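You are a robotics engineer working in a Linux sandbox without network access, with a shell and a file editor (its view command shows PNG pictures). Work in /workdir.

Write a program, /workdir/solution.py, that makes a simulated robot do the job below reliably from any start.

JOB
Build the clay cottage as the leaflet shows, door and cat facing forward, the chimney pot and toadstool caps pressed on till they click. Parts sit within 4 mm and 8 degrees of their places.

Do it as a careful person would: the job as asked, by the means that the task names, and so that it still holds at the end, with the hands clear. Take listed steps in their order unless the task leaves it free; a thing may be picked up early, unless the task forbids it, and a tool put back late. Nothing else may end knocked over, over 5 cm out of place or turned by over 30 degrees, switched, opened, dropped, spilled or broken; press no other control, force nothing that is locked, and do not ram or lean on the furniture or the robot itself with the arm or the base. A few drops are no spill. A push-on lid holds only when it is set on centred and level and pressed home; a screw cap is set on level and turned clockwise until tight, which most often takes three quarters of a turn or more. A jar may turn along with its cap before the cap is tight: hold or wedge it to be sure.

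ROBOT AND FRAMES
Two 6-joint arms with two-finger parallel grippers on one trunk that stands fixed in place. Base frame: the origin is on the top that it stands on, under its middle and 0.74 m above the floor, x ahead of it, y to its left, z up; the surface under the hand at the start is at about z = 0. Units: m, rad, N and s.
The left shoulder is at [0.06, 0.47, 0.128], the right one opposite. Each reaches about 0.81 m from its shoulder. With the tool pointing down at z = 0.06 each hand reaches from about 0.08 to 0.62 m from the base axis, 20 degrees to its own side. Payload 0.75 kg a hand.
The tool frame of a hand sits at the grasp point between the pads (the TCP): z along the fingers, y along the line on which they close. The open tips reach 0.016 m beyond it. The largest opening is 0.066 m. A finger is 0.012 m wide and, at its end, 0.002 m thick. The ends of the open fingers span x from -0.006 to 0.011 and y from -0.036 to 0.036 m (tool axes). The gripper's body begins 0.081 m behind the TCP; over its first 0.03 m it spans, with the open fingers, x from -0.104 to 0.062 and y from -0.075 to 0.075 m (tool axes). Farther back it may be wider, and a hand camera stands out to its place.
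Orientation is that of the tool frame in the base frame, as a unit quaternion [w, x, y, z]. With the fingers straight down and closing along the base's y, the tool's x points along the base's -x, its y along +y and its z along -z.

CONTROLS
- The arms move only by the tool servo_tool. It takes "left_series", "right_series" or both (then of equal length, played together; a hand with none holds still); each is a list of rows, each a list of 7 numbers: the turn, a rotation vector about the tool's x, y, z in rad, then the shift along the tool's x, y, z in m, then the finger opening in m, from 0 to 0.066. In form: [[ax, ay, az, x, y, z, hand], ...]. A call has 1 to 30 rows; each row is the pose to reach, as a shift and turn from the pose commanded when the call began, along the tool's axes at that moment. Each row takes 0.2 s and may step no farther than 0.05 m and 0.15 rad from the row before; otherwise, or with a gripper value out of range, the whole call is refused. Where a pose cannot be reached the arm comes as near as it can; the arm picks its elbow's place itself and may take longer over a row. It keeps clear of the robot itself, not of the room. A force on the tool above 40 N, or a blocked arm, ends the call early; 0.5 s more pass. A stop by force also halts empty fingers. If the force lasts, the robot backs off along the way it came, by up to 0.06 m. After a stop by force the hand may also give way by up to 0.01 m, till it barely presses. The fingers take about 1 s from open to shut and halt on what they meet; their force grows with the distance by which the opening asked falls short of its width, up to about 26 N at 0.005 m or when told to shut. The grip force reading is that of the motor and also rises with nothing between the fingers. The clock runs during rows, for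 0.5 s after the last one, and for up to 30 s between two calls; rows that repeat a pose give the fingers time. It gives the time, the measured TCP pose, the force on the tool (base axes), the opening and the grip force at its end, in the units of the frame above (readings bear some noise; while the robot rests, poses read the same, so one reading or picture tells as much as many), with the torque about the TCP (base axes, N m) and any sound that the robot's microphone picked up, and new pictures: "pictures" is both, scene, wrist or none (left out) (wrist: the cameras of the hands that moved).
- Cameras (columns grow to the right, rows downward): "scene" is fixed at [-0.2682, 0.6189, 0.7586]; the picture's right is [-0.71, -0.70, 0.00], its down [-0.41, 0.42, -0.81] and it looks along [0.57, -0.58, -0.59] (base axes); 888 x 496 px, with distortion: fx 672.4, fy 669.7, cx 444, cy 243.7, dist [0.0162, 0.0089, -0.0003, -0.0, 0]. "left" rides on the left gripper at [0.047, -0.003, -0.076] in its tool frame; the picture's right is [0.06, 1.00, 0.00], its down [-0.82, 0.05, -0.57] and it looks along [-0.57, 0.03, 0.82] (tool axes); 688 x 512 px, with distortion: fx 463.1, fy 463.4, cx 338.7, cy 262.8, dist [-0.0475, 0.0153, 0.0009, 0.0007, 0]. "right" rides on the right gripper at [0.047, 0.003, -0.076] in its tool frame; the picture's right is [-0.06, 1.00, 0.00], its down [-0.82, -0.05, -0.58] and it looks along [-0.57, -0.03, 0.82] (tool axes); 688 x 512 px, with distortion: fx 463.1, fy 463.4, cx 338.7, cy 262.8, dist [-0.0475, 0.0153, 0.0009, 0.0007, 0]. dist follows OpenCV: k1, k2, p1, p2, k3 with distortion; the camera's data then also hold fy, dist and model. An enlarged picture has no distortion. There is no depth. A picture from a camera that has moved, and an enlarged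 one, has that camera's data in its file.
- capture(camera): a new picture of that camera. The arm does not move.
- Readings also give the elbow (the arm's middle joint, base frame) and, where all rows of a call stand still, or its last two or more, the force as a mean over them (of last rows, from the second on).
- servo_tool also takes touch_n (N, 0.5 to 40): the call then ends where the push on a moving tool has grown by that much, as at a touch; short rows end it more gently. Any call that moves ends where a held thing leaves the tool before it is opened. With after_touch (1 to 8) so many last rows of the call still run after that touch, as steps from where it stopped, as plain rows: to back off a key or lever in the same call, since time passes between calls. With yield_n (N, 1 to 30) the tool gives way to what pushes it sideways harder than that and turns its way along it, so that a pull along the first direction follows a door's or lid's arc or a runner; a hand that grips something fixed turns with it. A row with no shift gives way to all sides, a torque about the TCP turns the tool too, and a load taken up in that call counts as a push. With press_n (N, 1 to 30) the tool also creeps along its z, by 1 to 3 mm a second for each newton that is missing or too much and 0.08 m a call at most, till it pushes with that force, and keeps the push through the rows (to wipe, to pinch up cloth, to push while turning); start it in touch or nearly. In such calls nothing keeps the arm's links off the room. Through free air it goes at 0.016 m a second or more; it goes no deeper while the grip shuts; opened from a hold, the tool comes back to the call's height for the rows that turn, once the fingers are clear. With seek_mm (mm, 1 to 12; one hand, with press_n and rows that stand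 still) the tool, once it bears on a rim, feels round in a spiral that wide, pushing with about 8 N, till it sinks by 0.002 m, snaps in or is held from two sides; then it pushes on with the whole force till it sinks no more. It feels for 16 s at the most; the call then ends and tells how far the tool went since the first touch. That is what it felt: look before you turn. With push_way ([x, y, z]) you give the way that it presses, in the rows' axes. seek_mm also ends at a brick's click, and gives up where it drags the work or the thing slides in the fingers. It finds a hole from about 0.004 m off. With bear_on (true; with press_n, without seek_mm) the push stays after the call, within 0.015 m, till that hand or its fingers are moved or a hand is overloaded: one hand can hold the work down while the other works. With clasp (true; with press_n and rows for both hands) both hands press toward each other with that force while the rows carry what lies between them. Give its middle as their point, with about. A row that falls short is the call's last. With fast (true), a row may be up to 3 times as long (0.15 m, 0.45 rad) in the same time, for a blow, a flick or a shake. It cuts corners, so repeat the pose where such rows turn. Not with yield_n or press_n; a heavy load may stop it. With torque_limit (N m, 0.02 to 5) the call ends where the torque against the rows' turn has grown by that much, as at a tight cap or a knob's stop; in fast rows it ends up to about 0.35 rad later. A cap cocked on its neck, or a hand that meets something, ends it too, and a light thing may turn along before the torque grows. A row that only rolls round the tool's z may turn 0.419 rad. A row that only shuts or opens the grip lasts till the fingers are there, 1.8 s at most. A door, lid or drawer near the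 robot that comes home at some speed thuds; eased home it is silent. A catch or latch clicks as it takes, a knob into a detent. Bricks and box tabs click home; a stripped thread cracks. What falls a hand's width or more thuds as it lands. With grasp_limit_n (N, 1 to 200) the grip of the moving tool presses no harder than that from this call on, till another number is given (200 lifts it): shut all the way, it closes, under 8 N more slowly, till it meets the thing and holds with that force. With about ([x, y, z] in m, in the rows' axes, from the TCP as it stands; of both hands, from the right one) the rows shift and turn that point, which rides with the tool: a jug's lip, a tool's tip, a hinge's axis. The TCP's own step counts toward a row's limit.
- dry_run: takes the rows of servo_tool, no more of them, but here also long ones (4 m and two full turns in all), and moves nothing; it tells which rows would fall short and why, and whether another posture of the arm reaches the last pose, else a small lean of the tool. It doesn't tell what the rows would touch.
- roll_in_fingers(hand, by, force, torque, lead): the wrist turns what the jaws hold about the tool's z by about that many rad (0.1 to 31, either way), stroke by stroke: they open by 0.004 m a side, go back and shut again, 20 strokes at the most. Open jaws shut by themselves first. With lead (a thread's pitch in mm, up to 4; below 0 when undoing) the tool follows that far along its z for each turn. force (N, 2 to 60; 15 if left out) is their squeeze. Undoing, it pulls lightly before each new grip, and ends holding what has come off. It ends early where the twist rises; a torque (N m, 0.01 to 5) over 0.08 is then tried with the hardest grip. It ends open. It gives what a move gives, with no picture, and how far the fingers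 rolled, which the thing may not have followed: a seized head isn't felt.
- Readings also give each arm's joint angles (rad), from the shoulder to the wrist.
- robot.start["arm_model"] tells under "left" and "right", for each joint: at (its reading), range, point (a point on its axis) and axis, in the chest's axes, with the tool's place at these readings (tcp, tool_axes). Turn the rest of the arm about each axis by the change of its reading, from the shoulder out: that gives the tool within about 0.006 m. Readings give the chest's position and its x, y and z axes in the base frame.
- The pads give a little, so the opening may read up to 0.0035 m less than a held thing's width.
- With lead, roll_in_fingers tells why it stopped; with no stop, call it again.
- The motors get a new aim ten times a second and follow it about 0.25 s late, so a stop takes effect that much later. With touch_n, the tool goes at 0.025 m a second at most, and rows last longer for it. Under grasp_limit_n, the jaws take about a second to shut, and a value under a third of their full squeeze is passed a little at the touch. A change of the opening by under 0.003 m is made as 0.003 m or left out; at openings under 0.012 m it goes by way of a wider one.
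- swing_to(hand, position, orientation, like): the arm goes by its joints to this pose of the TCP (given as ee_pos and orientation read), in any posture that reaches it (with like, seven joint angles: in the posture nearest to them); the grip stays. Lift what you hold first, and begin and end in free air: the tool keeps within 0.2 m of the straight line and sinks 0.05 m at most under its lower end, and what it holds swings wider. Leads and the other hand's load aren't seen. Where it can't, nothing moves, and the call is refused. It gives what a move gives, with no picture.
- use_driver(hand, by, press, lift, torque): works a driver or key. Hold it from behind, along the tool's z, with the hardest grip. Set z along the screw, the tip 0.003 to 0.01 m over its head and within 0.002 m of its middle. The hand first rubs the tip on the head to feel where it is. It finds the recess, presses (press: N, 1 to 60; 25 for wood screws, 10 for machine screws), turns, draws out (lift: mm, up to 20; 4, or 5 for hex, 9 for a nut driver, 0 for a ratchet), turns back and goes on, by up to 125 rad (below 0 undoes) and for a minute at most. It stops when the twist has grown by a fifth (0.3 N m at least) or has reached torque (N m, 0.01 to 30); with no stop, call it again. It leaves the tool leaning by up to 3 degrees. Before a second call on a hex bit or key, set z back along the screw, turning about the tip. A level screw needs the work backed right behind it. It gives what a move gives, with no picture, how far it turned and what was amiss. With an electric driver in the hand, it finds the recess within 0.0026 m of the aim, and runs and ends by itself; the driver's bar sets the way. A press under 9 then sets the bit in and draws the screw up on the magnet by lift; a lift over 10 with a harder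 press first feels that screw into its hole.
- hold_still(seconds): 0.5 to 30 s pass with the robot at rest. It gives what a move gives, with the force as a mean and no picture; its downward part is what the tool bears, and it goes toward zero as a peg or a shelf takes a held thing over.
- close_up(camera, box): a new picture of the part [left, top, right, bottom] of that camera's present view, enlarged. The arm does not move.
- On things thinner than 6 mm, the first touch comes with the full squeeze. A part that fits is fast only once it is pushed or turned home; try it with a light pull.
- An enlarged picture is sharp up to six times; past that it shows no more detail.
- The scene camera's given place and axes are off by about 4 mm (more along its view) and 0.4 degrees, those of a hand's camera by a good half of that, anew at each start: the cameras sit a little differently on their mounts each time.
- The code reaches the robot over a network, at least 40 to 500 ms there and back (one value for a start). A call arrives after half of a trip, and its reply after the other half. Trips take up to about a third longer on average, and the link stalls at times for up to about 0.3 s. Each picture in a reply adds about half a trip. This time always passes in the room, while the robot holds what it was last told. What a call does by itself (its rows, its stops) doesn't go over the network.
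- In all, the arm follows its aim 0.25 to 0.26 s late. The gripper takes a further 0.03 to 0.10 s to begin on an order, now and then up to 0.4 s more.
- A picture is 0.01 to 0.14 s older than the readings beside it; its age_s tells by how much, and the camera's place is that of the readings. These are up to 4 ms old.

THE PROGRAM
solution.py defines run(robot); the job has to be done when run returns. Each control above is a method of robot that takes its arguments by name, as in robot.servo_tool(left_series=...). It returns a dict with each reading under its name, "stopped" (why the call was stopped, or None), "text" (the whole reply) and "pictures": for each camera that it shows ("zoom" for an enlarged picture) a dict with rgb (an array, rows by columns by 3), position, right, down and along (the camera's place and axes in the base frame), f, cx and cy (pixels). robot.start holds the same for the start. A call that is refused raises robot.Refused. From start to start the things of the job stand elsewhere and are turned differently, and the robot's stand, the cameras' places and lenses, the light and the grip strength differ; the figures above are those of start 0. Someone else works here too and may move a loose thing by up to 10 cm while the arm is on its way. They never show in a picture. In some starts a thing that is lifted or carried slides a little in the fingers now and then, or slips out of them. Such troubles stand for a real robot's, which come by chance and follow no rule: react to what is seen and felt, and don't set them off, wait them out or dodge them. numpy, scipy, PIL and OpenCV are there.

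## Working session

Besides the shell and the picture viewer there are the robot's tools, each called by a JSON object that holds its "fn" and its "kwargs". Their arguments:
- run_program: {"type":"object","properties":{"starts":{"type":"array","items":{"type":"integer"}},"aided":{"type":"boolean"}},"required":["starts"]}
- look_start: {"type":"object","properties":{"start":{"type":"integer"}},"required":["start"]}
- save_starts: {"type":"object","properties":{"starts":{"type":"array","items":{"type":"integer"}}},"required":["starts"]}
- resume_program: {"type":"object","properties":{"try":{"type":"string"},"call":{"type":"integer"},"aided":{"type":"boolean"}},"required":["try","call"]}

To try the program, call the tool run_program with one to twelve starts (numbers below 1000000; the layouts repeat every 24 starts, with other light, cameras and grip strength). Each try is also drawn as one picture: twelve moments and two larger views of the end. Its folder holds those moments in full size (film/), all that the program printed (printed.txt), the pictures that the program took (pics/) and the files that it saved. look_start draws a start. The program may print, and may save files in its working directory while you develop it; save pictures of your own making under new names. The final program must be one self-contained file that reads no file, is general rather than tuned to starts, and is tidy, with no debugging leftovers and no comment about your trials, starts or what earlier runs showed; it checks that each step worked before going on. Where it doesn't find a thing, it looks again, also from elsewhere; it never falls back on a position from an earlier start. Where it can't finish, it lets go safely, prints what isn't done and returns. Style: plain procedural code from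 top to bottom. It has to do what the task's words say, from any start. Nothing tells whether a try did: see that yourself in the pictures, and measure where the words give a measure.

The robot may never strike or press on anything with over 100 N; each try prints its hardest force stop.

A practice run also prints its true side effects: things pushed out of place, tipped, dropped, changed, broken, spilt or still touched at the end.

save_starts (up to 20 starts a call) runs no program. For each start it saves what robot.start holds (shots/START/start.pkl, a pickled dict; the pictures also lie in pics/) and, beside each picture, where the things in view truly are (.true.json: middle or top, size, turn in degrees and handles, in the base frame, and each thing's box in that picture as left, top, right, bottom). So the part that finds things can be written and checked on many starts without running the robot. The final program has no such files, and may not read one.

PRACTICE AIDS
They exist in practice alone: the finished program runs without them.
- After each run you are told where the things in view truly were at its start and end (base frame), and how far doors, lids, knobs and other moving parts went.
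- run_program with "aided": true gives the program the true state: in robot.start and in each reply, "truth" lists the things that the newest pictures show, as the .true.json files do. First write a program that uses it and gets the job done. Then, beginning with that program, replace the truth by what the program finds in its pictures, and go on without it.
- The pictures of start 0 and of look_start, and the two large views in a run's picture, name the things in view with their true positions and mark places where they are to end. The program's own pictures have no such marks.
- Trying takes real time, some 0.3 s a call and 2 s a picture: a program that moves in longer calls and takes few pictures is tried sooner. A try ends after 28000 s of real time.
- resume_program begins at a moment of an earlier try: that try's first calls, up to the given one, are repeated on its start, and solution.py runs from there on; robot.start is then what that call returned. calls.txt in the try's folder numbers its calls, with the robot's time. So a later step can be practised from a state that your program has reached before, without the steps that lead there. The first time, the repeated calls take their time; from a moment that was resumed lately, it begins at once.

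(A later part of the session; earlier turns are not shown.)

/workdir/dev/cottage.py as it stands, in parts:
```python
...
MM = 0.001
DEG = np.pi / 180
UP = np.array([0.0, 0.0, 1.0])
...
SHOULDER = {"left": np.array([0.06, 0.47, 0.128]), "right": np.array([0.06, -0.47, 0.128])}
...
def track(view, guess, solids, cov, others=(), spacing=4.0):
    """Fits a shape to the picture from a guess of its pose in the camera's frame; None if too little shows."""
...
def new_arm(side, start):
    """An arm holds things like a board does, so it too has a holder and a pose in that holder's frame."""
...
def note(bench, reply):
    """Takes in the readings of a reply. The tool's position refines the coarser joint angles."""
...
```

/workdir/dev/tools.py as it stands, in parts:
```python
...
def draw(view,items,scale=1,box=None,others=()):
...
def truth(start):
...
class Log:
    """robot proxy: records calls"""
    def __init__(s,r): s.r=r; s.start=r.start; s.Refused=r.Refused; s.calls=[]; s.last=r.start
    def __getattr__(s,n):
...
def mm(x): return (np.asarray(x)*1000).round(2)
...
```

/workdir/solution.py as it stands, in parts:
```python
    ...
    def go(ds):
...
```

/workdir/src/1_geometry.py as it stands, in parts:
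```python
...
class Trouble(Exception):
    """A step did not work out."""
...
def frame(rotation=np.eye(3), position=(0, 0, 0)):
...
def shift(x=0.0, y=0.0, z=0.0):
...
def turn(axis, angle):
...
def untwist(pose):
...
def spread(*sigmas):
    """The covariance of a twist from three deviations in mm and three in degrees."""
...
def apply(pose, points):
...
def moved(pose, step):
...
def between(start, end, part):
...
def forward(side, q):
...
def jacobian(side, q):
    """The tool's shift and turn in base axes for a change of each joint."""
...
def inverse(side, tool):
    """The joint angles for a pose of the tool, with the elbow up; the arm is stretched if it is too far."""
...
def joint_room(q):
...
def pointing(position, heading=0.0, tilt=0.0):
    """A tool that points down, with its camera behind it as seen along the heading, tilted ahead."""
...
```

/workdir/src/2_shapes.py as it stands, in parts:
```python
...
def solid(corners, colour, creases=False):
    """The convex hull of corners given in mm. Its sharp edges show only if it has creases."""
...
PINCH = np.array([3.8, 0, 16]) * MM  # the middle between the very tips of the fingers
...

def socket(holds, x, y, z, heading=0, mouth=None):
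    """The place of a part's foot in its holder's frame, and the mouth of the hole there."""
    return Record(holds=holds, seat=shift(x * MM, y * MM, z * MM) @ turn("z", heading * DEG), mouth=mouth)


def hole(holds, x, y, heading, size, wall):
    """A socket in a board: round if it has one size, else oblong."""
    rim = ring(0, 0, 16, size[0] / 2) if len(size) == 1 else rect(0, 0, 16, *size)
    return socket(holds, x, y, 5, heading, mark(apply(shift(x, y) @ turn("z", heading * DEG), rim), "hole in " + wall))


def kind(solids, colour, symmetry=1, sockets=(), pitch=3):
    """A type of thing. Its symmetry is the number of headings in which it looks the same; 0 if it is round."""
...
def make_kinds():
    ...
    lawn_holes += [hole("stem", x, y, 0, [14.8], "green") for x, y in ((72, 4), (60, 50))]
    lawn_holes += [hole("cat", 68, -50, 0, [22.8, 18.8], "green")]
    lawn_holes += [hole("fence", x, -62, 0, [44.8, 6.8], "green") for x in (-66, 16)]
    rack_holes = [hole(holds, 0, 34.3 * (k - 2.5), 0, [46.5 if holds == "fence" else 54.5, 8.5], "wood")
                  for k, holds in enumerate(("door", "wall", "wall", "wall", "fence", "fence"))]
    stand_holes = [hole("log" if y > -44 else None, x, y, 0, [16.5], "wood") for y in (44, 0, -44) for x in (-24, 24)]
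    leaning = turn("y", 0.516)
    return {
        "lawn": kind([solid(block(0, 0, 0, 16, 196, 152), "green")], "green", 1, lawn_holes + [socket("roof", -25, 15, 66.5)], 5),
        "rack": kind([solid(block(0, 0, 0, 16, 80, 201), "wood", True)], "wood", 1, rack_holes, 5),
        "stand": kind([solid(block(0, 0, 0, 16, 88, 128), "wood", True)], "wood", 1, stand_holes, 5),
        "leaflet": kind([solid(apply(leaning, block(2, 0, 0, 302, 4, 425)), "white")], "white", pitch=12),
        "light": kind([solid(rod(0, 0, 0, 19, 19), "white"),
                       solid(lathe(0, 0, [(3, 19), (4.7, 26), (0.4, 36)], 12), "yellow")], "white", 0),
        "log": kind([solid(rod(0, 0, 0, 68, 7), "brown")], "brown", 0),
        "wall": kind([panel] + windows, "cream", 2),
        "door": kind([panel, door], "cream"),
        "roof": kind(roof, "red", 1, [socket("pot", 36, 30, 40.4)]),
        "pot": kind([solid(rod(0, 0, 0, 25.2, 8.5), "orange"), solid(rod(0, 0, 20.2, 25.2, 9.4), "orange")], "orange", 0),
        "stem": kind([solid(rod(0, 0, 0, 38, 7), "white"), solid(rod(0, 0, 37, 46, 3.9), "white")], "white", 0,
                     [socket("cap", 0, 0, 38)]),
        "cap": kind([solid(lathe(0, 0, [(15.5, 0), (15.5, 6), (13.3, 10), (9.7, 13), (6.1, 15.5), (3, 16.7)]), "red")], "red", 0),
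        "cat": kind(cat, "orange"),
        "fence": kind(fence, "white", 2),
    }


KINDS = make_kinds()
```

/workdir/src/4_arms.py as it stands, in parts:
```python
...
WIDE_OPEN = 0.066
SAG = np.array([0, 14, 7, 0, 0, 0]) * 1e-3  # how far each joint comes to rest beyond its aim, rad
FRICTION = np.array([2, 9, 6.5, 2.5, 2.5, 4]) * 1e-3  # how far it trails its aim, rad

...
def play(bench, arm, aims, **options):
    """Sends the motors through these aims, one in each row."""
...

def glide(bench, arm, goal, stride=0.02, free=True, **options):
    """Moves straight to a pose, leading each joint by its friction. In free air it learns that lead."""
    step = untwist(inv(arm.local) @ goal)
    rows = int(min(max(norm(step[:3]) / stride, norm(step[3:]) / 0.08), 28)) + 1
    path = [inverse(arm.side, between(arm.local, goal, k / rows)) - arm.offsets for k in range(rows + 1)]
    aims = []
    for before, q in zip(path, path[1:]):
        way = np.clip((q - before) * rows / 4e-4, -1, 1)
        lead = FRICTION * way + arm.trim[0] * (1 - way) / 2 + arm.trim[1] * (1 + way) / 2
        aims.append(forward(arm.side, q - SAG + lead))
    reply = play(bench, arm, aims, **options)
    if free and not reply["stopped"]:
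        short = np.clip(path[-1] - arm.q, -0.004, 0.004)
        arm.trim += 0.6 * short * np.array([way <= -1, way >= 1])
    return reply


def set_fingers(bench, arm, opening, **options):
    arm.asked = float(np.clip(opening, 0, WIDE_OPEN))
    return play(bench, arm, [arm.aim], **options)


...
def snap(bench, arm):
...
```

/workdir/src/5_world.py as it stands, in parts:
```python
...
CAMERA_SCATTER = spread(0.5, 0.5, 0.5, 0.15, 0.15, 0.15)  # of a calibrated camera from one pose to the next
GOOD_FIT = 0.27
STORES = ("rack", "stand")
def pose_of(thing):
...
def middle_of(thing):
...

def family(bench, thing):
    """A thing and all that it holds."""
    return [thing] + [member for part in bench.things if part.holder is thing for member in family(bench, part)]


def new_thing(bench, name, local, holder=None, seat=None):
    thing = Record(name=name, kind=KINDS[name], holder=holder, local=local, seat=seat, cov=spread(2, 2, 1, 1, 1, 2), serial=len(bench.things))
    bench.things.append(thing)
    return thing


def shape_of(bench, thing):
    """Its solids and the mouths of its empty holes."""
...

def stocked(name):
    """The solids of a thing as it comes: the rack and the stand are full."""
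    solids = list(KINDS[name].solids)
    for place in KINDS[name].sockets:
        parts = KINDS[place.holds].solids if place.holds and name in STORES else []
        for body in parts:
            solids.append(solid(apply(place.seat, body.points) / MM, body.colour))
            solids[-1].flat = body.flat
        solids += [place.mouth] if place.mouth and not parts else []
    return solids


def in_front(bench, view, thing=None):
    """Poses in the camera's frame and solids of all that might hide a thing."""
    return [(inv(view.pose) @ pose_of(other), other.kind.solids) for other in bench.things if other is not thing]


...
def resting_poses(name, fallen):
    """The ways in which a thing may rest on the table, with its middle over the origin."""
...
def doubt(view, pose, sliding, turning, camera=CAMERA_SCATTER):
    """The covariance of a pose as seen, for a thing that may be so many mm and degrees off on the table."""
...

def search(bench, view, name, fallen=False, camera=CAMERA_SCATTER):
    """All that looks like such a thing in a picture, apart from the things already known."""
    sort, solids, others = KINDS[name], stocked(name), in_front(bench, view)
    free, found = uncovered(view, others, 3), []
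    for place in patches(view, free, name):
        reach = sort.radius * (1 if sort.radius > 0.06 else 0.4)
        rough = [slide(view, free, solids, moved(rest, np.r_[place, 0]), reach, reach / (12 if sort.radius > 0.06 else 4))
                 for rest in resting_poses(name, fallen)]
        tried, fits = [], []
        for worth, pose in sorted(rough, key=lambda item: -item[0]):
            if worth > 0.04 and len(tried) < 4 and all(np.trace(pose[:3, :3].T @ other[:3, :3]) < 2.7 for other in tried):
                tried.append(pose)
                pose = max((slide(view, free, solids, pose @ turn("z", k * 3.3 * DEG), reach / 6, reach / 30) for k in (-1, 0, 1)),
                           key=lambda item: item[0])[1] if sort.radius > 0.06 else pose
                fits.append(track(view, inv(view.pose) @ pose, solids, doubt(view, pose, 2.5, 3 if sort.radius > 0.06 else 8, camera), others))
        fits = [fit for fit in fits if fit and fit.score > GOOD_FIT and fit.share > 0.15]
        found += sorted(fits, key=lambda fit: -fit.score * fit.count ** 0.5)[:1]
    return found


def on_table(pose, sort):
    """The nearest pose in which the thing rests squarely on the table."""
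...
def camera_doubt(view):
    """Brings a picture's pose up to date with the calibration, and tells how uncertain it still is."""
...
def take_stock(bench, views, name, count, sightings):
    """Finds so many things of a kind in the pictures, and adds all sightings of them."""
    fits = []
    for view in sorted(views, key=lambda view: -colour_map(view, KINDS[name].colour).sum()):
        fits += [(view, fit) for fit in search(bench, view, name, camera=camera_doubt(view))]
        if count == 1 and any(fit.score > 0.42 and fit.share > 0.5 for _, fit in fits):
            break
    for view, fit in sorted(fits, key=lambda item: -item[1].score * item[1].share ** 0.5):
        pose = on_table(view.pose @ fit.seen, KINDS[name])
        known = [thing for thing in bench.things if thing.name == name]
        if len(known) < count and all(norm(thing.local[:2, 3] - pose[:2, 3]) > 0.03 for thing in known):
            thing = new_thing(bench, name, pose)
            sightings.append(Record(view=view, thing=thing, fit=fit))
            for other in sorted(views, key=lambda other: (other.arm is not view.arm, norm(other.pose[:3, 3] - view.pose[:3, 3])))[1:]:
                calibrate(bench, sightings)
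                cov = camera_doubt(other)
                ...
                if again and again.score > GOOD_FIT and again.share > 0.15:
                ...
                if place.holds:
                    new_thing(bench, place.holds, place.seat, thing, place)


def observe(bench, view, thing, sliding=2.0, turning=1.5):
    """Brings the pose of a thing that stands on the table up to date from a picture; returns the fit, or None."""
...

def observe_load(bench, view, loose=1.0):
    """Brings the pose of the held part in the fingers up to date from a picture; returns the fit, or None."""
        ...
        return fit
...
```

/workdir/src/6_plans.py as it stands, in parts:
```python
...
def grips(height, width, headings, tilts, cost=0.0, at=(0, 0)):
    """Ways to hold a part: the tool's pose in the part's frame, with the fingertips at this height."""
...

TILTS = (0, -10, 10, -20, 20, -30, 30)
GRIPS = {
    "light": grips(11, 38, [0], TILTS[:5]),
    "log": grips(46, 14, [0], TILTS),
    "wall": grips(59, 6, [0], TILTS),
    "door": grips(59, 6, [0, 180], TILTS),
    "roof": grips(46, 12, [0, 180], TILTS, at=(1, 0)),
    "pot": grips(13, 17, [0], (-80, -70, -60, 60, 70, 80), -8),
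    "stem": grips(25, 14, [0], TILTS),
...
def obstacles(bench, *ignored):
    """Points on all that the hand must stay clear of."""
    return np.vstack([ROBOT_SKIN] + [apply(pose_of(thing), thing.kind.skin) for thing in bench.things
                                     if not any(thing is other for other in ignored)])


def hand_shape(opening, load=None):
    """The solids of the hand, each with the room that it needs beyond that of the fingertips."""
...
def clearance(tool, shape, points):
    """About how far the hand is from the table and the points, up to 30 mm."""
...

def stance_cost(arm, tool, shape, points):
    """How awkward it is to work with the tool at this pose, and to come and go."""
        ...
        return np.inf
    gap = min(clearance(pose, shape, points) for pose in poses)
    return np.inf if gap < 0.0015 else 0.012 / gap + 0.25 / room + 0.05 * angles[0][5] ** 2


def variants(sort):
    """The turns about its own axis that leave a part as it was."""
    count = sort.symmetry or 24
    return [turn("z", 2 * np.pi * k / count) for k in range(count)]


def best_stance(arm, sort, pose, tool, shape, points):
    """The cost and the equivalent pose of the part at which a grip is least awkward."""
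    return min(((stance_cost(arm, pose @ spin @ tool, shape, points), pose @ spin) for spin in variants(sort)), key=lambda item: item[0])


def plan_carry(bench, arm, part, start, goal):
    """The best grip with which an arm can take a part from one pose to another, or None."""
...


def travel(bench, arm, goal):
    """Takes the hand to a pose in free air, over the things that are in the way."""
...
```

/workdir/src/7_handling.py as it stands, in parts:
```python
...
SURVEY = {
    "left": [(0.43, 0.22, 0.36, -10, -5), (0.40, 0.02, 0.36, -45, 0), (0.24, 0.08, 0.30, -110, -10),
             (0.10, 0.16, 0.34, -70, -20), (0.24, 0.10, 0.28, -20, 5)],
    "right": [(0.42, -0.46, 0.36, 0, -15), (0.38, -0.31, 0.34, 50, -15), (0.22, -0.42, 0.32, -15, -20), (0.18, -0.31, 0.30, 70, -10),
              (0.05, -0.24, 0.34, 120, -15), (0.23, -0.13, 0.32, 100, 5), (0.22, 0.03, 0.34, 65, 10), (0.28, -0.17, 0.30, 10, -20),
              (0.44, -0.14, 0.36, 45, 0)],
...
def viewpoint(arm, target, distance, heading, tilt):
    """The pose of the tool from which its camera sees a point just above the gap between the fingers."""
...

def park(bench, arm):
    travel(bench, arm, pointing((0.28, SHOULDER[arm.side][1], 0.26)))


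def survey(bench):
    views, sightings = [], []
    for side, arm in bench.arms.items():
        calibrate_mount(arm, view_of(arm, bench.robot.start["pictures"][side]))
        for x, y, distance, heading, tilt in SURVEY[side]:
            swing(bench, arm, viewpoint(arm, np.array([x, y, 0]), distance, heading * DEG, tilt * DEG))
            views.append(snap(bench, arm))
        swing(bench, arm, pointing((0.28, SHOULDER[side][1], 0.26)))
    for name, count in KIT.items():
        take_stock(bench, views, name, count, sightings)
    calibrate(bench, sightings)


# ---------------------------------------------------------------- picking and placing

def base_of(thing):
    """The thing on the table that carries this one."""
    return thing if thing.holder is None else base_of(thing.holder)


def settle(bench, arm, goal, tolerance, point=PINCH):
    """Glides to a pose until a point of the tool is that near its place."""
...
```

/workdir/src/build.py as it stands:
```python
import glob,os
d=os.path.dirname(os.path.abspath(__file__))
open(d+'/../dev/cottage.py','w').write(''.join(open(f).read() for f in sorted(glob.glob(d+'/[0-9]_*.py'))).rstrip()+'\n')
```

```bash
cd /workdir && python3 - <<'E'
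import re
def sub(path,a,b,cnt=1):
    s=open(path).read(); assert a in s,(path,a); open(path,'w').write(s.replace(a,b,cnt))
# shapes
sub('src/2_shapes.py','''def socket(holds, x, y, z, heading=0, mouth=None):
    """The place of a part's foot in its holder's frame, and the mouth of the hole there."""
    return Record(holds=holds, seat=shift(x * MM, y * MM, z * MM) @ turn("z", heading * DEG), mouth=mouth)
''','''def socket(holds, x, y, z, depth, heading=0, mouth=None):
    """The place of a part's foot in its holder's frame, how deep it goes in, and the mouth of the hole there."""
    return Record(holds=holds, seat=shift(x * MM, y * MM, z * MM) @ turn("z", heading * DEG), depth=depth * MM, mouth=mouth)
''')
sub('src/2_shapes.py','socket(holds, x, y, 5, heading,','socket(holds, x, y, 5, 11, heading,')
sub('src/2_shapes.py','socket("roof", -25, 15, 66.5)','socket("roof", -25, 15, 66.5, 6.5)')
sub('src/2_shapes.py','socket("pot", 36, 30, 40.4)','socket("pot", 36, 30, 40.4, 9)')
sub('src/2_shapes.py','socket("cap", 0, 0, 38)','socket("cap", 0, 0, 38, 8)')
# arms
sub('src/4_arms.py','SAG = np.array([0, 14, 7, 0, 0, 0])','SAG = np.array([0, 13, 7.5, 0, 0, 0])')
sub('src/4_arms.py','FRICTION = np.array([2, 9, 6.5, 2.5, 2.5, 4]) * 1e-3  # how far it trails its aim, rad',
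'FRICTION = np.array([0.7, 9.5, 2.5, 2, 2, 2.5]) * 1e-3  # how far it trails its aim, rad\nSTIFFNESS = np.array([265, 265, 223, 100, 100, 100])  # N m / rad')
s=open('src/4_arms.py').read()
a=s.index('def glide'); b=s.index('def set_fingers')
s=s[:a]+'''def glide(bench, arm, goal, stride=0.02, free=True, **options):
    """Moves straight to a pose, leading each joint by its friction. In free air it learns that lead."""
    step = untwist(inv(arm.local) @ goal)
    rows = int(min(max(norm(step[:3]) / stride, norm(step[3:]) / 0.08), 26)) + 1
    path = np.array([inverse(arm.side, between(arm.local, goal, k / rows)) - arm.offsets for k in range(rows + 1)])
    ways = np.clip(np.diff(path, axis=0) * rows / 4e-4, -1, 1)
    trim = arm.trim[int(ways[-1, 1] > 0)]
    aims = [forward(arm.side, q - SAG + FRICTION * way + trim) for q, way in zip(path[1:], ways)]
    reply = play(bench, arm, aims + aims[-1:] * 2, **options)
    if free and not reply["stopped"]:
        trim += 0.45 * np.clip(path[-1] - arm.q, -0.005, 0.005) - 0.05 * trim
    return reply


'''+s[b:]
open('src/4_arms.py','w').write(s)
# world
sub('src/5_world.py','seat=seat, cov=spread(2, 2, 1, 1, 1, 2), serial=len(bench.things))','seat=seat, cov=SEATED, lost=False)')
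sub('src/5_world.py','GOOD_FIT = 0.27','SEATED = spread(1, 1, 1, 1.5, 1.5, 1.5)  # of a part about its seat\nGOOD_FIT = 0.27')
sub('src/5_world.py','''def family(bench, thing):''','''def base_of(thing):
    """The thing on the table that carries this one."""
    return thing if thing.holder is None else base_of(thing.holder)


def family(bench, thing):''')
sub('src/5_world.py','for other in bench.things if other is not thing]','for other in bench.things if other is not thing and not other.lost]')
s=open('src/5_world.py').read()
a=s.index('def observe_load')
s=s[:a]+'''def observe_part(bench, view, part):
    """Brings the pose of a part in its holder up to date from a picture; returns the fit, or None."""
    cov = part.cov + spread(0.3, 0.3, 0.3, 0.2, 0.2, 0.2)
    fit = track(view, inv(view.pose) @ pose_of(part), part.kind.solids, cov, in_front(bench, view, part), 3.0)
    if fit and fit.score > GOOD_FIT:
        part.local, part.cov = inv(pose_of(part.holder)) @ view.pose @ fit.seen, fit.cov
        return fit
    return None


'''+s[a:]
open('src/5_world.py','w').write(s)
E
cat > /tmp/p6.py <<'E'
s=open('/workdir/src/6_plans.py').read()
a=s.index('def plan_carry'); b=s.index('def travel')
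s=s[:a]+'''def seat_pose(holder, place):
    return place.seat if holder is None else pose_of(holder) @ place.seat


def stances(part, pose, options, points, gap):
    """The cost and the part's equivalent pose for each pair of arm and grip that can work at a pose."""
    found = []
    for arm, grip in options:
        if norm(pose[:3, 3] - SHOULDER[arm.side]) < 0.8:
            cost, spun = best_stance(arm, part.kind, pose, grip.tool, hand_shape(grip.width + gap), points)
            found += [Record(arm=arm, grip=grip, cost=cost, spin=inv(pose) @ spun)] if cost < np.inf else []
    return found


def best_carry(part, known, pose, points, gap):
    """The cheapest of the stances known for one end of a carry, counting its other end at this pose too."""
    carries = [Record(**{**vars(one), "cost": one.grip.cost + one.cost + other.cost})
               for one in known for other in stances(part, pose, [(one.arm, one.grip)], points, gap)]
    return min(carries, key=lambda carry: carry.cost, default=None)


def stopovers(bench, part, points):
    """Free places where a part can wait for another grip or hand, the handiest first: holders and sockets."""
    rack, stops = next(thing for thing in bench.things if thing.name == "rack"), []
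    taken = [id(other.seat) for other in bench.things if other is not part]
    for store in (thing for thing in bench.things if thing.name in STORES):
        fitting = ("door", "wall") if part.name in ("door", "wall", "fence") else (part.name,)
        stops += [(store, place) for place in store.kind.sockets if place.holds in fitting and id(place) not in taken]
    if part.name in ("door", "wall", "fence", "log"):
        return stops
    spots = [(None, np.array([x, y, 0])) for x in np.arange(0.10, 0.46, 0.015) for y in np.arange(-0.36, 0.14, 0.015)]
    spots += [(rack, np.array([0, y, 0.016])) for y in (-0.08, -0.06, -0.04) if part.name == "roof"]
    needed, ranked = norm(part.kind.points[:, :2], axis=1).max() + 0.012, []
    for holder, spot in spots:
        position = apply(pose_of(holder), spot) if holder else spot
        room = norm(points[(points[:, 2] > position[2] + 0.005) & (points[:, 2] < 0.2), :2] - position[:2], axis=1).min() - needed
        reach = max(norm(position[:2] - shoulder[:2]) for shoulder in SHOULDER.values())
        ranked += [(reach - min(room, 0.03), position, holder, spot)] if room > 0 else []
    chosen = []
    for _, position, holder, spot in sorted(ranked, key=lambda item: item[0]):
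        if len(chosen) < 8 and all(norm(position - other) > 0.035 for other in chosen):
            chosen.append(position)
            headings = [0] if part.kind.symmetry == 0 else range(0, 360, 20)
            stops += [(holder, socket(part.name, *spot / MM, 0, heading)) for heading in headings]
    return stops


def plan_step(bench, part, holder, place):
    """The next carry of a part toward its place: straight there, or to a stopover."""
    points, options = obstacles(bench, part), list(product(bench.arms.values(), GRIPS[part.name]))
    taking = stances(part, pose_of(part), options, points, TAKING_GAP)
    direct = best_carry(part, taking, seat_pose(holder, place), points, LEAVING_GAP)
    best = (direct.cost, direct, holder, place) if direct else (np.inf, None, None, None)
    if best[0] > EASY_CARRY:
        leaving = stances(part, seat_pose(holder, place), options, points, LEAVING_GAP)
        for store, stop in stopovers(bench, part, points):
            second = best_carry(part, leaving, seat_pose(store, stop), points, TAKING_GAP)
            first = second and best_carry(part, taking, seat_pose(store, stop), points, LEAVING_GAP)
            if first and first.cost + second.cost + 2 < best[0]:
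                best = (first.cost + second.cost + 2, first, store, stop)
    if best[1] is None:
        raise Trouble("no hand can carry the " + part.name + " to its place")
    return best[1:]


'''+s[b:]
s=s.replace('TILTS = (0,','TAKING_GAP, LEAVING_GAP = 0.012, 0.008  # how much wider than a part the fingers open\nEASY_CARRY = 12\nTILTS = (0,')
s=s.replace('grips(11, 38','grips(13.5, 38').replace('(-80, -70, -60, 60, 70, 80), -8)','(-75, -65, -55, -45, 45, 55, 65, 75), -4)')
s=s.replace('''if not any(thing is other for other in ignored)])''','''if not thing.lost and not any(thing is other for other in ignored)])''')
open('/workdir/src/6_plans.py','w').write(s)
E
python3 /tmp/p6.py
cat > /tmp/p7.py <<'E'
s=open('/workdir/src/7_handling.py').read()
a=s.index('# ---------------------------------------------------------------- picking')
s=s[:a]
s=s.replace('''def park(bench, arm):
    travel(bench, arm, pointing((0.28, SHOULDER[arm.side][1], 0.26)))
''','''def park(bench, arm):
    rest = pointing((0.28, SHOULDER[arm.side][1], 0.26))
    if norm(arm.local[:3, 3] - rest[:3, 3]) > 0.03:
        travel(bench, arm, rest)


def other_arm(bench, arm):
    return bench.arms["left" if arm.side == "right" else "right"]


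def look_at(bench, arm, target, distance=0.3, around=0):
    """A picture of a point, taken from about so many degrees round from the arm's own side."""
    bearing = np.arctan2(*(target - SHOULDER[arm.side])[1::-1])
    shape, points = hand_shape(WIDE_OPEN, arm.load), obstacles(bench, arm.load)
    options = product(range(-120, 121, 20), range(-20, 50, 10))
    for heading, tilt in sorted(options, key=lambda option: abs(option[0] - around) / 2 + abs(option[1] + 10)):
        tool = viewpoint(arm, target, distance, bearing + heading * DEG, tilt * DEG)
        if joint_room(inverse(arm.side, tool) - arm.offsets) > 0.1 and clearance(tool, shape, points) > 0.025:
            travel(bench, arm, tool)
            return snap(bench, arm)
    raise Trouble("the " + arm.side + " camera cannot look there")
''')
s+='''def find(bench, thing):
    """Looks for a thing that is not where it was: first around that place, then all over the table."""
    last, members = middle_of(thing) * [1, 1, 0], family(bench, thing)
    solids = [placed(body, inv(pose_of(thing)) @ pose_of(member)) for member in members for body in shape_of(bench, member)]
    thing.holder, thing.local, thing.seat = None, pose_of(thing), None
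    for member in members:
        member.lost = True
    near = "left" if last[1] > 0.08 else "right"
    looks = [(near, last, around) for around in (0, 70, -70)]
    looks += [(side, np.array([x, y, 0]), 0) for side in SURVEY for x, y, *_ in SURVEY[side]]
    for side, target, around in looks:
        arm = bench.arms[side]
        park(bench, other_arm(bench, arm))
        fits = [(view, fit) for view in [look_at(bench, arm, target, 0.34, around)] for fit in search(bench, view, thing.name, solids)]
        if fits:
            view, fit = max(fits, key=lambda item: item[1].score)
            thing.local = on_table(view.pose @ fit.seen, thing.kind)
            for member in members:
                member.lost = False
            return
    raise Trouble("the " + thing.name + " is nowhere to be seen")


# ---------------------------------------------------------------- picking and placing

OTHER_WAYS = {  # turns about its middle after which a part looks much the same from afar
    "pot": [turn("x", np.pi)], "cat": [turn("z", k * np.pi / 2) for k in (1, 2, 3)], "roof": [turn("z", np.pi)]}


def check_way_round(bench, view, part):
    """Turns a loose part's pose round if it then suits a close picture better."""
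    poses = [part.local @ shift(*part.kind.centre) @ flip @ shift(*-part.kind.centre) for flip in [np.eye(4)] + OTHER_WAYS[part.name]]
    fits = [track(view, inv(view.pose) @ pose, part.kind.solids, doubt(view, pose, 1.5, 6), in_front(bench, view, part), 3.0) for pose in poses]
    part.local = view.pose @ max(filter(None, fits), key=lambda fit: fit.score).seen


def check_load(bench, view):
    """Makes sure that the part is still in the fingers, and sees how it lies in them."""
    arm, part = view.arm, view.arm.load
    if arm.opening < part.width - 0.004:
        part.holder, part.local, part.lost, arm.load = None, pose_of(part), True, None
        raise Trouble("the " + part.name + " is not in the fingers")
    if not (observe_load(bench, view) or observe_load(bench, view, 4)):
        raise Trouble("the " + part.name + " has shifted in the fingers")


def sight(bench, arm, thing):
    """Takes a picture and brings the load, a thing and what carries that thing up to date."""
    view = snap(bench, arm)
    if arm.load:
        check_load(bench, view)
    if thing is not None:
        base = base_of(thing)
        if arm.load and arm.load.name == "roof":
            return view
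        if not (observe(bench, view, base) or observe(bench, view, base, 7, 6)):
            base.lost = base.name not in STORES
            raise Trouble("the " + base.name + " is not where it was")
        if thing is not base:
            observe_part(bench, view, thing)
        elif thing.name in OTHER_WAYS:
            check_way_round(bench, view, thing)
    return view


def miss(arm, goal, point):
    """Where a point of the tool is, as against its place when the tool is at the goal."""
    return apply(arm.local, point) - apply(goal, point)


def pick(bench, part, plan):
    arm, grip = plan.arm, plan.grip
    park(bench, other_arm(bench, arm))
    if arm.asked < WIDE_OPEN:
        set_fingers(bench, arm, WIDE_OPEN)
    planned = pose_of(part) @ plan.spin @ grip.tool
    shape, points = hand_shape(WIDE_OPEN), obstacles(bench)
    back = next((back for back in np.arange(0.04, 0.12, 0.01) if clearance(planned @ shift(z=-back), shape, points) > 0.015), 0.12)
    travel(bench, arm, planned @ shift(z=-back))
    sight(bench, arm, part)
    spin = min(variants(part.kind, 360), key=lambda spin: norm((pose_of(part) @ spin @ grip.tool - planned)[:3, :3]))
    tool = pose_of(part) @ spin @ grip.tool
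    if norm(untwist(inv(planned) @ tool) / [0.012, 0.012, 0.012, 0.3, 0.3, 0.3]) > 1:
        raise Trouble("the " + part.name + " lies otherwise than expected")
    set_fingers(bench, arm, grip.width + TAKING_GAP)
    glide(bench, arm, tool @ shift(z=-max(0.6 * back, 0.03)))
    for _ in range(3):
        glide(bench, arm, tool @ shift(z=-0.012), 0.008)
        glide(bench, arm, tool, 0.004)
        if norm(miss(arm, tool, PINCH)) < 0.0014:
            break
    if norm(miss(arm, tool, PINCH)) > 0.003:
        raise Trouble("something keeps the fingers from the " + part.name)
    set_fingers(bench, arm, 0)
    if abs(arm.opening + 0.001 - grip.width) > 0.003:
        raise Trouble("the fingers have missed the " + part.name)
    depth = part.seat.depth if part.seat else 0
    local = moved(inv(grip.tool), -(tool[:3, :3].T @ miss(arm, tool, PINCH)) * [1, 0, 1])
    part.holder, part.local, part.seat, part.width, arm.load = arm, local, None, grip.width, part
    glide(bench, arm, moved(arm.local, (depth + 0.008) * UP), 0.005, free=False)
    glide(bench, arm, moved(arm.local, 0.025 * UP))
    sight(bench, arm, None)


def lower(bench, arm, part, holder, place, spin):
    """One try at lowering the held part from just above its place until it is well in; tells whether it is."""
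    def over(height):
        return moved(seat_pose(holder, place) @ spin, (place.depth + height) * UP) @ inv(part.local)

    for _ in range(4):
        glide(bench, arm, over(0.006), 0.004)
        glide(bench, arm, over(0.002), 0.0015)
        if norm(miss(arm, over(0), part.local[:3, 3])[:2]) < 0.0007:
            break
    goal = max(-place.depth - 0.0012, -0.004)
    glide(bench, arm, over(goal), 0.0012, free=False)
    if miss(arm, over(goal), part.local[:3, 3])[2] > 0.0016 + 0.0006 * (place.depth == 0):
        return False
    for height in (-0.007, -0.0098):
        if goal - 0.001 > height > -place.depth - 0.002:
            goal = max(height, -place.depth)
            glide(bench, arm, over(goal), 0.0015, free=False)
            if miss(arm, over(goal), part.local[:3, 3])[2] > 0.0022:
                return False
    return True


def let_go(bench, arm):
    """Opens the fingers a little, draws them back and opens them wide."""
    set_fingers(bench, arm, arm.load.width + LEAVING_GAP)
    arm.load = None
    glide(bench, arm, arm.local @ shift(z=-0.015), 0.005, free=False)
    glide(bench, arm, arm.local @ shift(z=-0.035))
    set_fingers(bench, arm, WIDE_OPEN)


def put(bench, part, holder, place):
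    """Lines the held part up over its place by sight, lowers it in and lets go."""
    arm = part.holder
    points = obstacles(bench, part)
    cost, pose = best_stance(arm, part.kind, seat_pose(holder, place), inv(part.local), hand_shape(part.width + LEAVING_GAP), points, -0.002)
    if cost == np.inf:
        raise Trouble("the " + part.name + " cannot be put in as it is held")
    spin = inv(seat_pose(holder, place)) @ pose

    def over(height):
        return moved(seat_pose(holder, place) @ spin, (place.depth + height) * UP) @ inv(part.local)

    shape = hand_shape(arm.opening, part)
    high = next((height for height in np.arange(0.04, 0.12, 0.01) if clearance(over(height), shape, points) > 0.016), 0.12)
    travel(bench, arm, over(high))
    sight(bench, arm, holder)
    glide(bench, arm, over(high - 0.008), 0.006)
    glide(bench, arm, over(0.01), 0.008)
    for _ in range(8):
        sight(bench, arm, holder)
        if lower(bench, arm, part, holder, place, spin):
            break
        glide(bench, arm, moved(arm.local, 0.012 * UP), 0.004, free=False)
    else:
        raise Trouble("the " + part.name + " does not go into its place")
    part.holder, part.local, part.seat, part.cov = holder, place.seat @ spin, place if place.depth else None, SEATED
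    if not place.depth:
        part.holder, part.local = None, seat_pose(holder, place) @ spin
    let_go(bench, arm)
    sight(bench, arm, part)


def press(bench, part):
    """Presses a part down with the fingertips, harder and harder until it clicks."""
    arm, (height, opening) = bench.arms["right"], PRESSING[part.name]
    tips, points = shift(z=height) @ turn("y", np.pi) @ shift(*-PINCH), obstacles(bench, part)
    cost, pose = best_stance(arm, part.kind, pose_of(part), tips, hand_shape(opening), points)
    spin = inv(pose_of(part)) @ pose
    travel(bench, arm, moved(pose @ tips, 0.04 * UP))
    sight(bench, arm, part)
    set_fingers(bench, arm, opening)
    tool = frame((pose @ tips)[:3, :3]) @ shift(*-PINCH)
    tool = moved(tool, apply(pose_of(part), height * UP))
    for gap in (0.02, 0.009, 0.003):
        glide(bench, arm, moved(tool, gap * UP), gap / 2)
    glide(bench, arm, moved(tool, -0.001 * UP), 0.0015, free=False)
    start, give = inverse(arm.side, arm.aim), jacobian(arm.side, arm.q)[2] / STIFFNESS
    for force in range(3, 40, 3):
        reply = play(bench, arm, [forward(arm.side, start - give * (force - rest)) for rest in (2, 1, 0, 0)])
        if "click" in reply["text"] or reply["stopped"]:
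            break
    play(bench, arm, [forward(arm.side, start - give * force * k / 6) for k in range(5, -1, -1)])
    glide(bench, arm, moved(arm.local, 0.04 * UP), 0.008, free=False)
    set_fingers(bench, arm, WIDE_OPEN)
    return "click" in reply["text"]


PRESSING = {"pot": (0.0252, 0.013), "cap": (0.0165, 0.006)}
'''
open('/workdir/src/7_handling.py','w').write(s)
def sub(path,a,b,cnt=1):
    s=open(path).read(); assert a in s,(path,a); open(path,'w').write(s.replace(a,b,cnt))
W='/workdir/src/5_world.py'; P='/workdir/src/6_plans.py'
sub(W,'''        for body in parts:
            solids.append(solid(apply(place.seat, body.points) / MM, body.colour))
            solids[-1].flat = body.flat
        solids += [place.mouth] if place.mouth and not parts else []
''','''        solids += [placed(body, place.seat) for body in parts] or ([place.mouth] if place.mouth else [])
''')
sub(W,'def stocked(name):','''def placed(body, pose):
    copy = solid(apply(pose, body.points) / MM, body.colour)
    copy.flat = body.flat
    return copy


def stocked(name):''')
sub(W,'def search(bench, view, name, fallen=False, camera=CAMERA_SCATTER):','def search(bench, view, name, solids, fallen=False, camera=CAMERA_SCATTER):')
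sub(W,'sort, solids, others = KINDS[name], stocked(name), in_front(bench, view)','sort, others = KINDS[name], in_front(bench, view)')
sub(W,'search(bench, view, name, camera=camera_doubt(view))','search(bench, view, name, stocked(name), camera=camera_doubt(view))')
sub(P,'def stance_cost(arm, tool, shape, points):','def stance_cost(arm, tool, shape, points, leeway=0.0):')
sub(P,'gap = min(clearance(pose, shape, points) for pose in poses)','gap = min(clearance(pose, shape, points) for pose in poses) - leeway')
sub(P,'def variants(sort):','def variants(sort, round_count=24):'); sub(P,'sort.symmetry or 24','sort.symmetry or round_count')
sub(P,'def best_stance(arm, sort, pose, tool, shape, points):','def best_stance(arm, sort, pose, tool, shape, points, leeway=0.0):')
sub(P,'stance_cost(arm, pose @ spin @ tool, shape, points), pose @ spin)','stance_cost(arm, pose @ spin @ tool, shape, points, leeway), pose @ spin)')
E
python3 /tmp/p7.py
cat > src/8_job.py <<'E'
# ---------------------------------------------------------------- the job

LEAFLET = ["light"] + ["log"] * 4 + ["door"] + ["wall"] * 3 + ["roof", "pot"] + ["stem"] * 2 + ["cap"] * 2 + ["cat"] + ["fence"] * 2


def next_place(bench, name):
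    """A holder and an empty socket of the cottage that takes such a part."""
    lawn = next(thing for thing in bench.things if thing.name == "lawn")
    taken = [id(thing.seat) for thing in bench.things]
    return next((holder, place) for holder in family(bench, lawn) for place in holder.kind.sockets
                if place.holds == name and id(place) not in taken)


def next_part(bench, name):
    lawn = next(thing for thing in bench.things if thing.name == "lawn")
    built = [id(thing) for thing in family(bench, lawn)]
    parts = [thing for thing in bench.things if thing.name == name and id(thing) not in built]
    return min(parts, key=lambda part: norm(middle_of(part) - SHOULDER["right"]))


def make_safe(bench):
    for arm in bench.arms.values():
        if not arm.load and arm.asked == 0:
            set_fingers(bench, arm, arm.opening + 0.012)
        if arm.local[2, 3] < 0.16:
            glide(bench, arm, moved(arm.local, 0.05 * UP), 0.01, free=False)


def bring(bench, part, holder, place):
    """Carries a part to its place, by way of stopovers if need be, and tries again after troubles."""
    for _ in range(8):
        try:
            for thing in bench.things:
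                if thing.lost:
                    find(bench, thing)
            if any(part.holder is arm for arm in bench.arms.values()):
                put(bench, part, holder, place)
            else:
                plan, store, stop = plan_step(bench, part, holder, place)
                pick(bench, part, plan)
                put(bench, part, store, stop)
            if part.seat is place:
                return
        except Trouble as trouble:
            print("Trying again:", trouble)
            make_safe(bench)
    raise Trouble("the " + part.name + " could not be fitted")
E
python3 src/build.py
cat >> dev/tools.py <<'E'
# ---- dev logging: wraps module functions
import functools,os
LOG=[]; PICS=[]
def say(*a):
    with open('log.txt','a') as f: print(*a,file=f)
def fs(f): return 'None' if not f else 's%.2f n%d sh%.2f st%.1f'%(f.score,f.count,f.share,f.stray)
def wrap(name,after=None,before=None):
    f=getattr(C,name); f=getattr(f,'orig',f)
    def g(*a,**k):
        x=before(*a,**k) if before else None
        r=f(*a,**k)
        if after: after(r,x,*a,**k)
        return r
    g.orig=f; setattr(C,name,g); globals()[name]=g
def dpose(a,b):
    d=untwist(inv(a)@b); return '%s %s'%((d[:3]*1e3).round(1),np.degrees(d[3:]).round(1))
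def instrument(b,pics=True):
    os.makedirs('ov',exist_ok=True); os.makedirs('st',exist_ok=True); n=lambda: len(b.robot.calls)+b.robot.base
    wrap('observe',lambda r,x,bench,view,t,*a: say('    obs',t.name,fs(r),dpose(x,t.local),a or ''),lambda bench,view,t,*a:t.local.copy())
    wrap('observe_part',lambda r,x,bench,view,t: say('    part',t.name,fs(r),dpose(x,t.local)),lambda bench,view,t:t.local.copy())
    wrap('observe_load',lambda r,x,bench,view,*a: say('    load',view.arm.load.name,fs(r),dpose(x,view.arm.load.local),'w%.1f'%(view.arm.opening*1e3),a or ''),lambda bench,view,*a:view.arm.load.local.copy())
    wrap('check_way_round',lambda r,x,bench,view,t: say('    way',t.name,dpose(x,t.local)),lambda bench,view,t:t.local.copy())
    def gl(r,x,bench,arm,goal,stride=.02,free=True,**k):
        p=arm.load.local[:3,3] if arm.load else PINCH
        say('      glide #%d'%n(),'free' if free else 'TOUCH','by',(1e3*(apply(goal,p)-apply(x,p))).round(1),'miss',(1e3*miss(arm,goal,p)).round(1),'F',r[arm.side+'_wrist_force'],r['stopped'] or '')
    wrap('glide',gl,lambda bench,arm,*a,**k:arm.local.copy())
    def sn(r,x,bench,arm):
        r.n=n(); say('   snap #%d'%r.n,arm.side); flush(b); PICS.append(r)
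    wrap('snap',sn)
    wrap('plan_step',lambda r,x,bench,part,*a: say(' plan',part.name,r[0].arm.side,'cost %.1f'%r[0].cost,'grip',np.degrees(np.arccos(-r[0].grip.tool[2,2])).round(),'to',r[1] and r[1].name,mm(r[2].seat[:3,3]),'cpu %.1f'%(time.process_time()-x)),lambda *a:time.process_time())
    for name in ('pick','put','press','find'): wrap(name,None,lambda bench,part,*a,name=name: say('  %s %s #%d t=%.0f'%(name,part.name,n(),b.robot.last['clock'])))
    wrap('lower',lambda r,x,*a: say('   lower',r))
    def br(bench,part,*a): flush(b); save(b,'st/%d.pkl'%n()); say('BRING',part.name,'#%d'%n())
    wrap('bring',None,br)
    def pl(r,x,bench,arm,aims,**k):
        extra=[l for l in r['text'].split('\n') if any(w in l.lower() for w in('click','thud','sound','heard','short','crack','slip'))]
        if extra: say('      TEXT #%d'%n(),extra)
    wrap('play',pl)
    sight0=C.sight
    def sg(*a):
        try: return sight0(*a)
        finally: flush(b)
    C.sight=sg
def flush(b):
    while PICS:
        v=PICS.pop()
        if b.things:
            cv2.imwrite('ov/%d.jpg'%v.n,draw(v,[(inv(v.pose)@pose_of(t),shape_of(b,t)) for t in b.things if not t.lost]))
            pickle.dump((Record(**{**vars(v),'maps':{},'rgb':v.rgb.clip(0,255).astype(np.uint8),'free':v.free.astype(np.uint8)}),b.arms,b.things),open('ov/%d.pkl'%v.n,'wb'),) if os.environ.get('KEEP','1')=='1' else None
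def _reduce_kinds():
    pass
class P(pickle.Pickler):
    def persistent_id(s,o): return IDS.get(id(o))
class U(pickle.Unpickler):
    def persistent_load(s,k): return KINDS[k[0]] if len(k)==1 else KINDS[k[0]].sockets[k[1]]
IDS={id(k):(n,) for n,k in KINDS.items()}; IDS.update({id(s):(n,i) for n,k in KINDS.items() for i,s in enumerate(k.sockets)})
def dump(o,path):
    with open(path,'wb') as f: P(f).dump(o)
def load(path): return U(open(path,'rb')).load()
def save(bench,path): dump((bench.arms,bench.things),path)
def resume(robot,path):
    arms,things=load(path); b=Record(robot=Log(robot),arms=arms,things=things); b.robot.base=int(os.path.basename(path)[:-4]); return b
def loadview(path):
    v,arms,things=load(path); v.rgb=v.rgb.astype(np.float32); v.free=v.free.astype(np.float32); return Record(arms=arms,things=things),v
E
python3 - <<'E'
s=open('/workdir/dev/tools.py').read()
s=s.replace("s.calls=[]; s.last=r.start","s.calls=[]; s.last=r.start; s.base=0")
s=s.replace("""pickle.dump((Record(**{**vars(v),'maps':{},'rgb':v.rgb.clip(0,255).astype(np.uint8),'free':v.free.astype(np.uint8)}),b.arms,b.things),open('ov/%d.pkl'%v.n,'wb'),) if os.environ.get('KEEP','1')=='1' else None""","""dump((Record(**{**vars(v),'maps':{},'rgb':v.rgb.clip(0,255).astype(np.uint8),'free':v.free.astype(np.uint8)}),b.arms,b.things),'ov/%d.pkl'%v.n)""")
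s=s.replace("def _reduce_kinds():\n    pass\n","")
open('/workdir/dev/tools.py','w').write(s)
E
cat /tmp/t1.py; df -h /workdir | tail -1; free -g | head -2
```

```text
import sys; sys.path.insert(0,'/workdir/dev')
from tools import *
for n in sys.argv[1:]:
    S=pickle.load(open(f'/workdir/runs/012_start{n}/S.pkl','rb')); st=S[0]
    bench=Record(arms={s:new_arm(s,st) for s in('left','right')},things=[]); note(bench,st); given={s:a.mount for s,a in bench.arms.items()}
    for s,a in bench.arms.items(): calibrate_mount(a,view_of(a,st['pictures'][s]))
    views=[]
    for r in S[1:]:
        s=list(r['pictures'])[0]; a=bench.arms[s]; p=r['pictures'][s]; a.q=inverse(s,camera_of(p)@inv(given[s])); a.local=forward(s,a.q); views.append(view_of(a,p))
    sight=[]; T=[]
    for name,c in (('lawn',1),('rack',1),('stand',1),('roof',1),('leaflet',1),('cap',2),('cat',1),('pot',1),('light',1),('stem',2)):
        t0=time.time(); take_stock(bench,views,name,c,sight); T.append(time.time()-t0)
    calibrate(bench,sight); tr=truth(int(n)); print('start',n,np.array(T))
    for t in bench.things:
        if t.holder is None:
            m=middle_of(t); e=min(tr,key=lambda u:norm(np.array(u['centre'])[:2]-m[:2])); ss=[s for s in sight if s.thing is t]
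            print(' ',t.name.ljust(7),m*1000,round(heading(t.local),1),((m-e['centre'])*1000,e['yaw']) if norm(m-e['centre'])<.02 else '',' '.join(f'{s.fit.score:.2f}/{s.misfit:.0f}' for s in ss))
    for s,a in bench.arms.items(): print(' ',s,a.offsets*1000,np.sqrt(np.diag(a.cov))[:6]*1000,untwist(inv(given[s])@a.mount)*1000,untwist(inv(a.first_mount)@a.mount)*1000)
    for v in views: camera_doubt(v)
    sheet([overlay(bench,v,.7) for v in views],4)
/dev/vda        252G  2.1G   80G   3% /
               total        used        free      shared  buff/cache   available
Mem:               3           0           3           0           0           3
```

```bash
cd /workdir && python3 - <<'E'
def sub(path,a,b,cnt=1):
    s=open(path).read(); assert a in s,(path,a); open(path,'w').write(s.replace(a,b,cnt))
sub('src/5_world.py','''                    new_thing(bench, place.holds, place.seat, thing, place)
''','''                    new_thing(bench, place.holds, place.seat, thing, place)
    for view in views:
        view.maps.pop(KINDS[name].colour, None)
''')
E
cat > dev/dry.py <<'E'
"""Planner test without the simulator."""
import sys; sys.path.insert(0,'/workdir/dev')
from tools import *
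st=pickle.load(open('/workdir/shots/0/start.pkl','rb'))
def world(s):
    b=Record(robot=Record(Refused=KeyError),arms={k:new_arm(k,st) for k in('left','right')},things=[]); note(b,st)
    for a in b.arms.values(): a.aim=a.local
    T=truth(s); rnd=np.random.default_rng(s); g=lambda n:[t for t in T if t['name']==n]
    at=lambda t:shift(*t['centre'][:2])@turn('z',t['yaw']*DEG)
    new_thing(b,'lawn',at(g('cottage lawn')[0])); d=g('blue door wall')[0]['centre']
    for n,p in (('rack',shift(d[0],d[1]+.08575)),('stand',shift(d[0]+.005,d[1]-.372)@turn('z',np.pi))):
        t=new_thing(b,n,p)
        for pl in t.kind.sockets:
            if pl.holds: new_thing(b,pl.holds,pl.seat,t,pl)
    new_thing(b,'leaflet',shift(d[0]+.276,d[1]-.167))
    for n,k,c in (('cottage roof','roof',1),('battery tea light','light',1),('cat figure','cat',1),('toadstool stem','stem',2),('toadstool cap','cap',2),('chimney pot','pot',1)):
        L=[at(t) for t in g(n)]
        for i in range(c):
            if i<len(L): p=L[i]
            else:
                pts=obstacles(b); pts=pts[pts[:,2]<.15]
                while 1:
                    xy=rnd.uniform([.02,-.5],[.46,-.08])
                    if norm(pts[:,:2]-xy,axis=1).min()>.045 and norm(xy-[.06,-.47])>.17: break
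                p=shift(*xy)@turn('z',rnd.uniform(0,6.28))
            new_thing(b,k,p@resting_poses(k,False)[0] if k=='pot' else p)
    return b
def swing_(b,a,tool):
    a.q=inverse(a.side,tool); a.local=a.aim=forward(a.side,a.q)
    if norm(a.local-tool)>1e-3 or joint_room(a.q)<0: print('   !! unreachable',mm(tool[:3,3]),a.q)
def glide_(b,a,goal,*x,**k): swing_(b,a,goal)
def fingers_(b,a,w,**k): a.asked=w; a.opening=w if w else b.w-.001
C.swing=swing_; C.glide=glide_; C.set_fingers=fingers_; C.sight=lambda *a:None; C.play=lambda *a,**k:{'text':'click','stopped':None}
def ap(r,x,b,part,*a):
    b.w=r[0].grip.width; b.out.append('%s%s%d:%.0f%s'%(part.name,r[0].arm.side[0].upper(),round(np.degrees(np.arccos(-r[0].grip.tool[2,2]))),r[0].cost,'' if r[2] is a[1] else '>'+(r[1].name if r[1] else 'table')))
wrap('plan_step',ap)
if __name__=='__main__':
  for s in map(int,sys.argv[1:]):
    b=world(s); b.out=[]; t0=time.time()
    for name in C.LEAFLET:
        try:
            part=C.next_part(b,name); h,p=C.next_place(b,name); C.bring(b,part,h,p)
            if name in C.PRESSING: C.press(b,part)
        except Trouble as e:
            b.out.append('FAIL '+name); part.holder,part.local,part.seat=h,p.seat,p
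            for a in b.arms.values(): a.load=None
    print(s,'%.0fs'%(time.time()-t0),' '.join(b.out),flush=True)
E
python3 src/build.py; export OMP_NUM_THREADS=1 OPENBLAS_NUM_THREADS=1; (timeout 500 python3 dev/dry.py 0 2 2>&1 | uniq -c > /tmp/d0.txt &  timeout 500 python3 dev/dry.py 1 3 2>&1 | uniq -c > /tmp/d1.txt; wait); cat /tmp/d0.txt /tmp/d1.txt
```

```text
      1    !! unreachable [ 168.93 -111.43  169.93] [-1.39  0.97  0.2   0.01  1.8  -0.04]
      1    !! unreachable [ 169.56 -114.85  163.42] [-1.39  0.98  0.2   0.01  1.79 -0.04]
      1 Traceback (most recent call last):
      1   File "/workdir/dev/dry.py", line 42, in <module>
      1     part=C.next_part(b,name); h,p=C.next_place(b,name); C.bring(b,part,h,p)
      1                                   ~~~~~~~~~~~~^^^^^^^^
      1   File "/workdir/dev/cottage.py", line 1284, in next_place
      1     return next((holder, place) for holder in family(bench, lawn) for place in holder.kind.sockets
      1                 if place.holds == name and id(place) not in taken)
      1 StopIteration
      1    !! unreachable [358.53 -53.48 170.37] [-1.15  0.99  0.2   0.29  1.75 -0.87]
      1    !! unreachable [359.5  -55.62 163.33] [-1.15  0.96  0.27  0.28  1.7  -0.89]
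      8 Trying again: no hand can carry the pot to its place
      1 Traceback (most recent call last):
      1   File "/workdir/dev/dry.py", line 42, in <module>
      1     part=C.next_part(b,name); h,p=C.next_place(b,name); C.bring(b,part,h,p)
      1                                   ~~~~~~~~~~~~^^^^^^^^
      1   File "/workdir/dev/cottage.py", line 1284, in next_place
      1     return next((holder, place) for holder in family(bench, lawn) for place in holder.kind.sockets
      1                 if place.holds == name and id(place) not in taken)
      1 StopIteration
```

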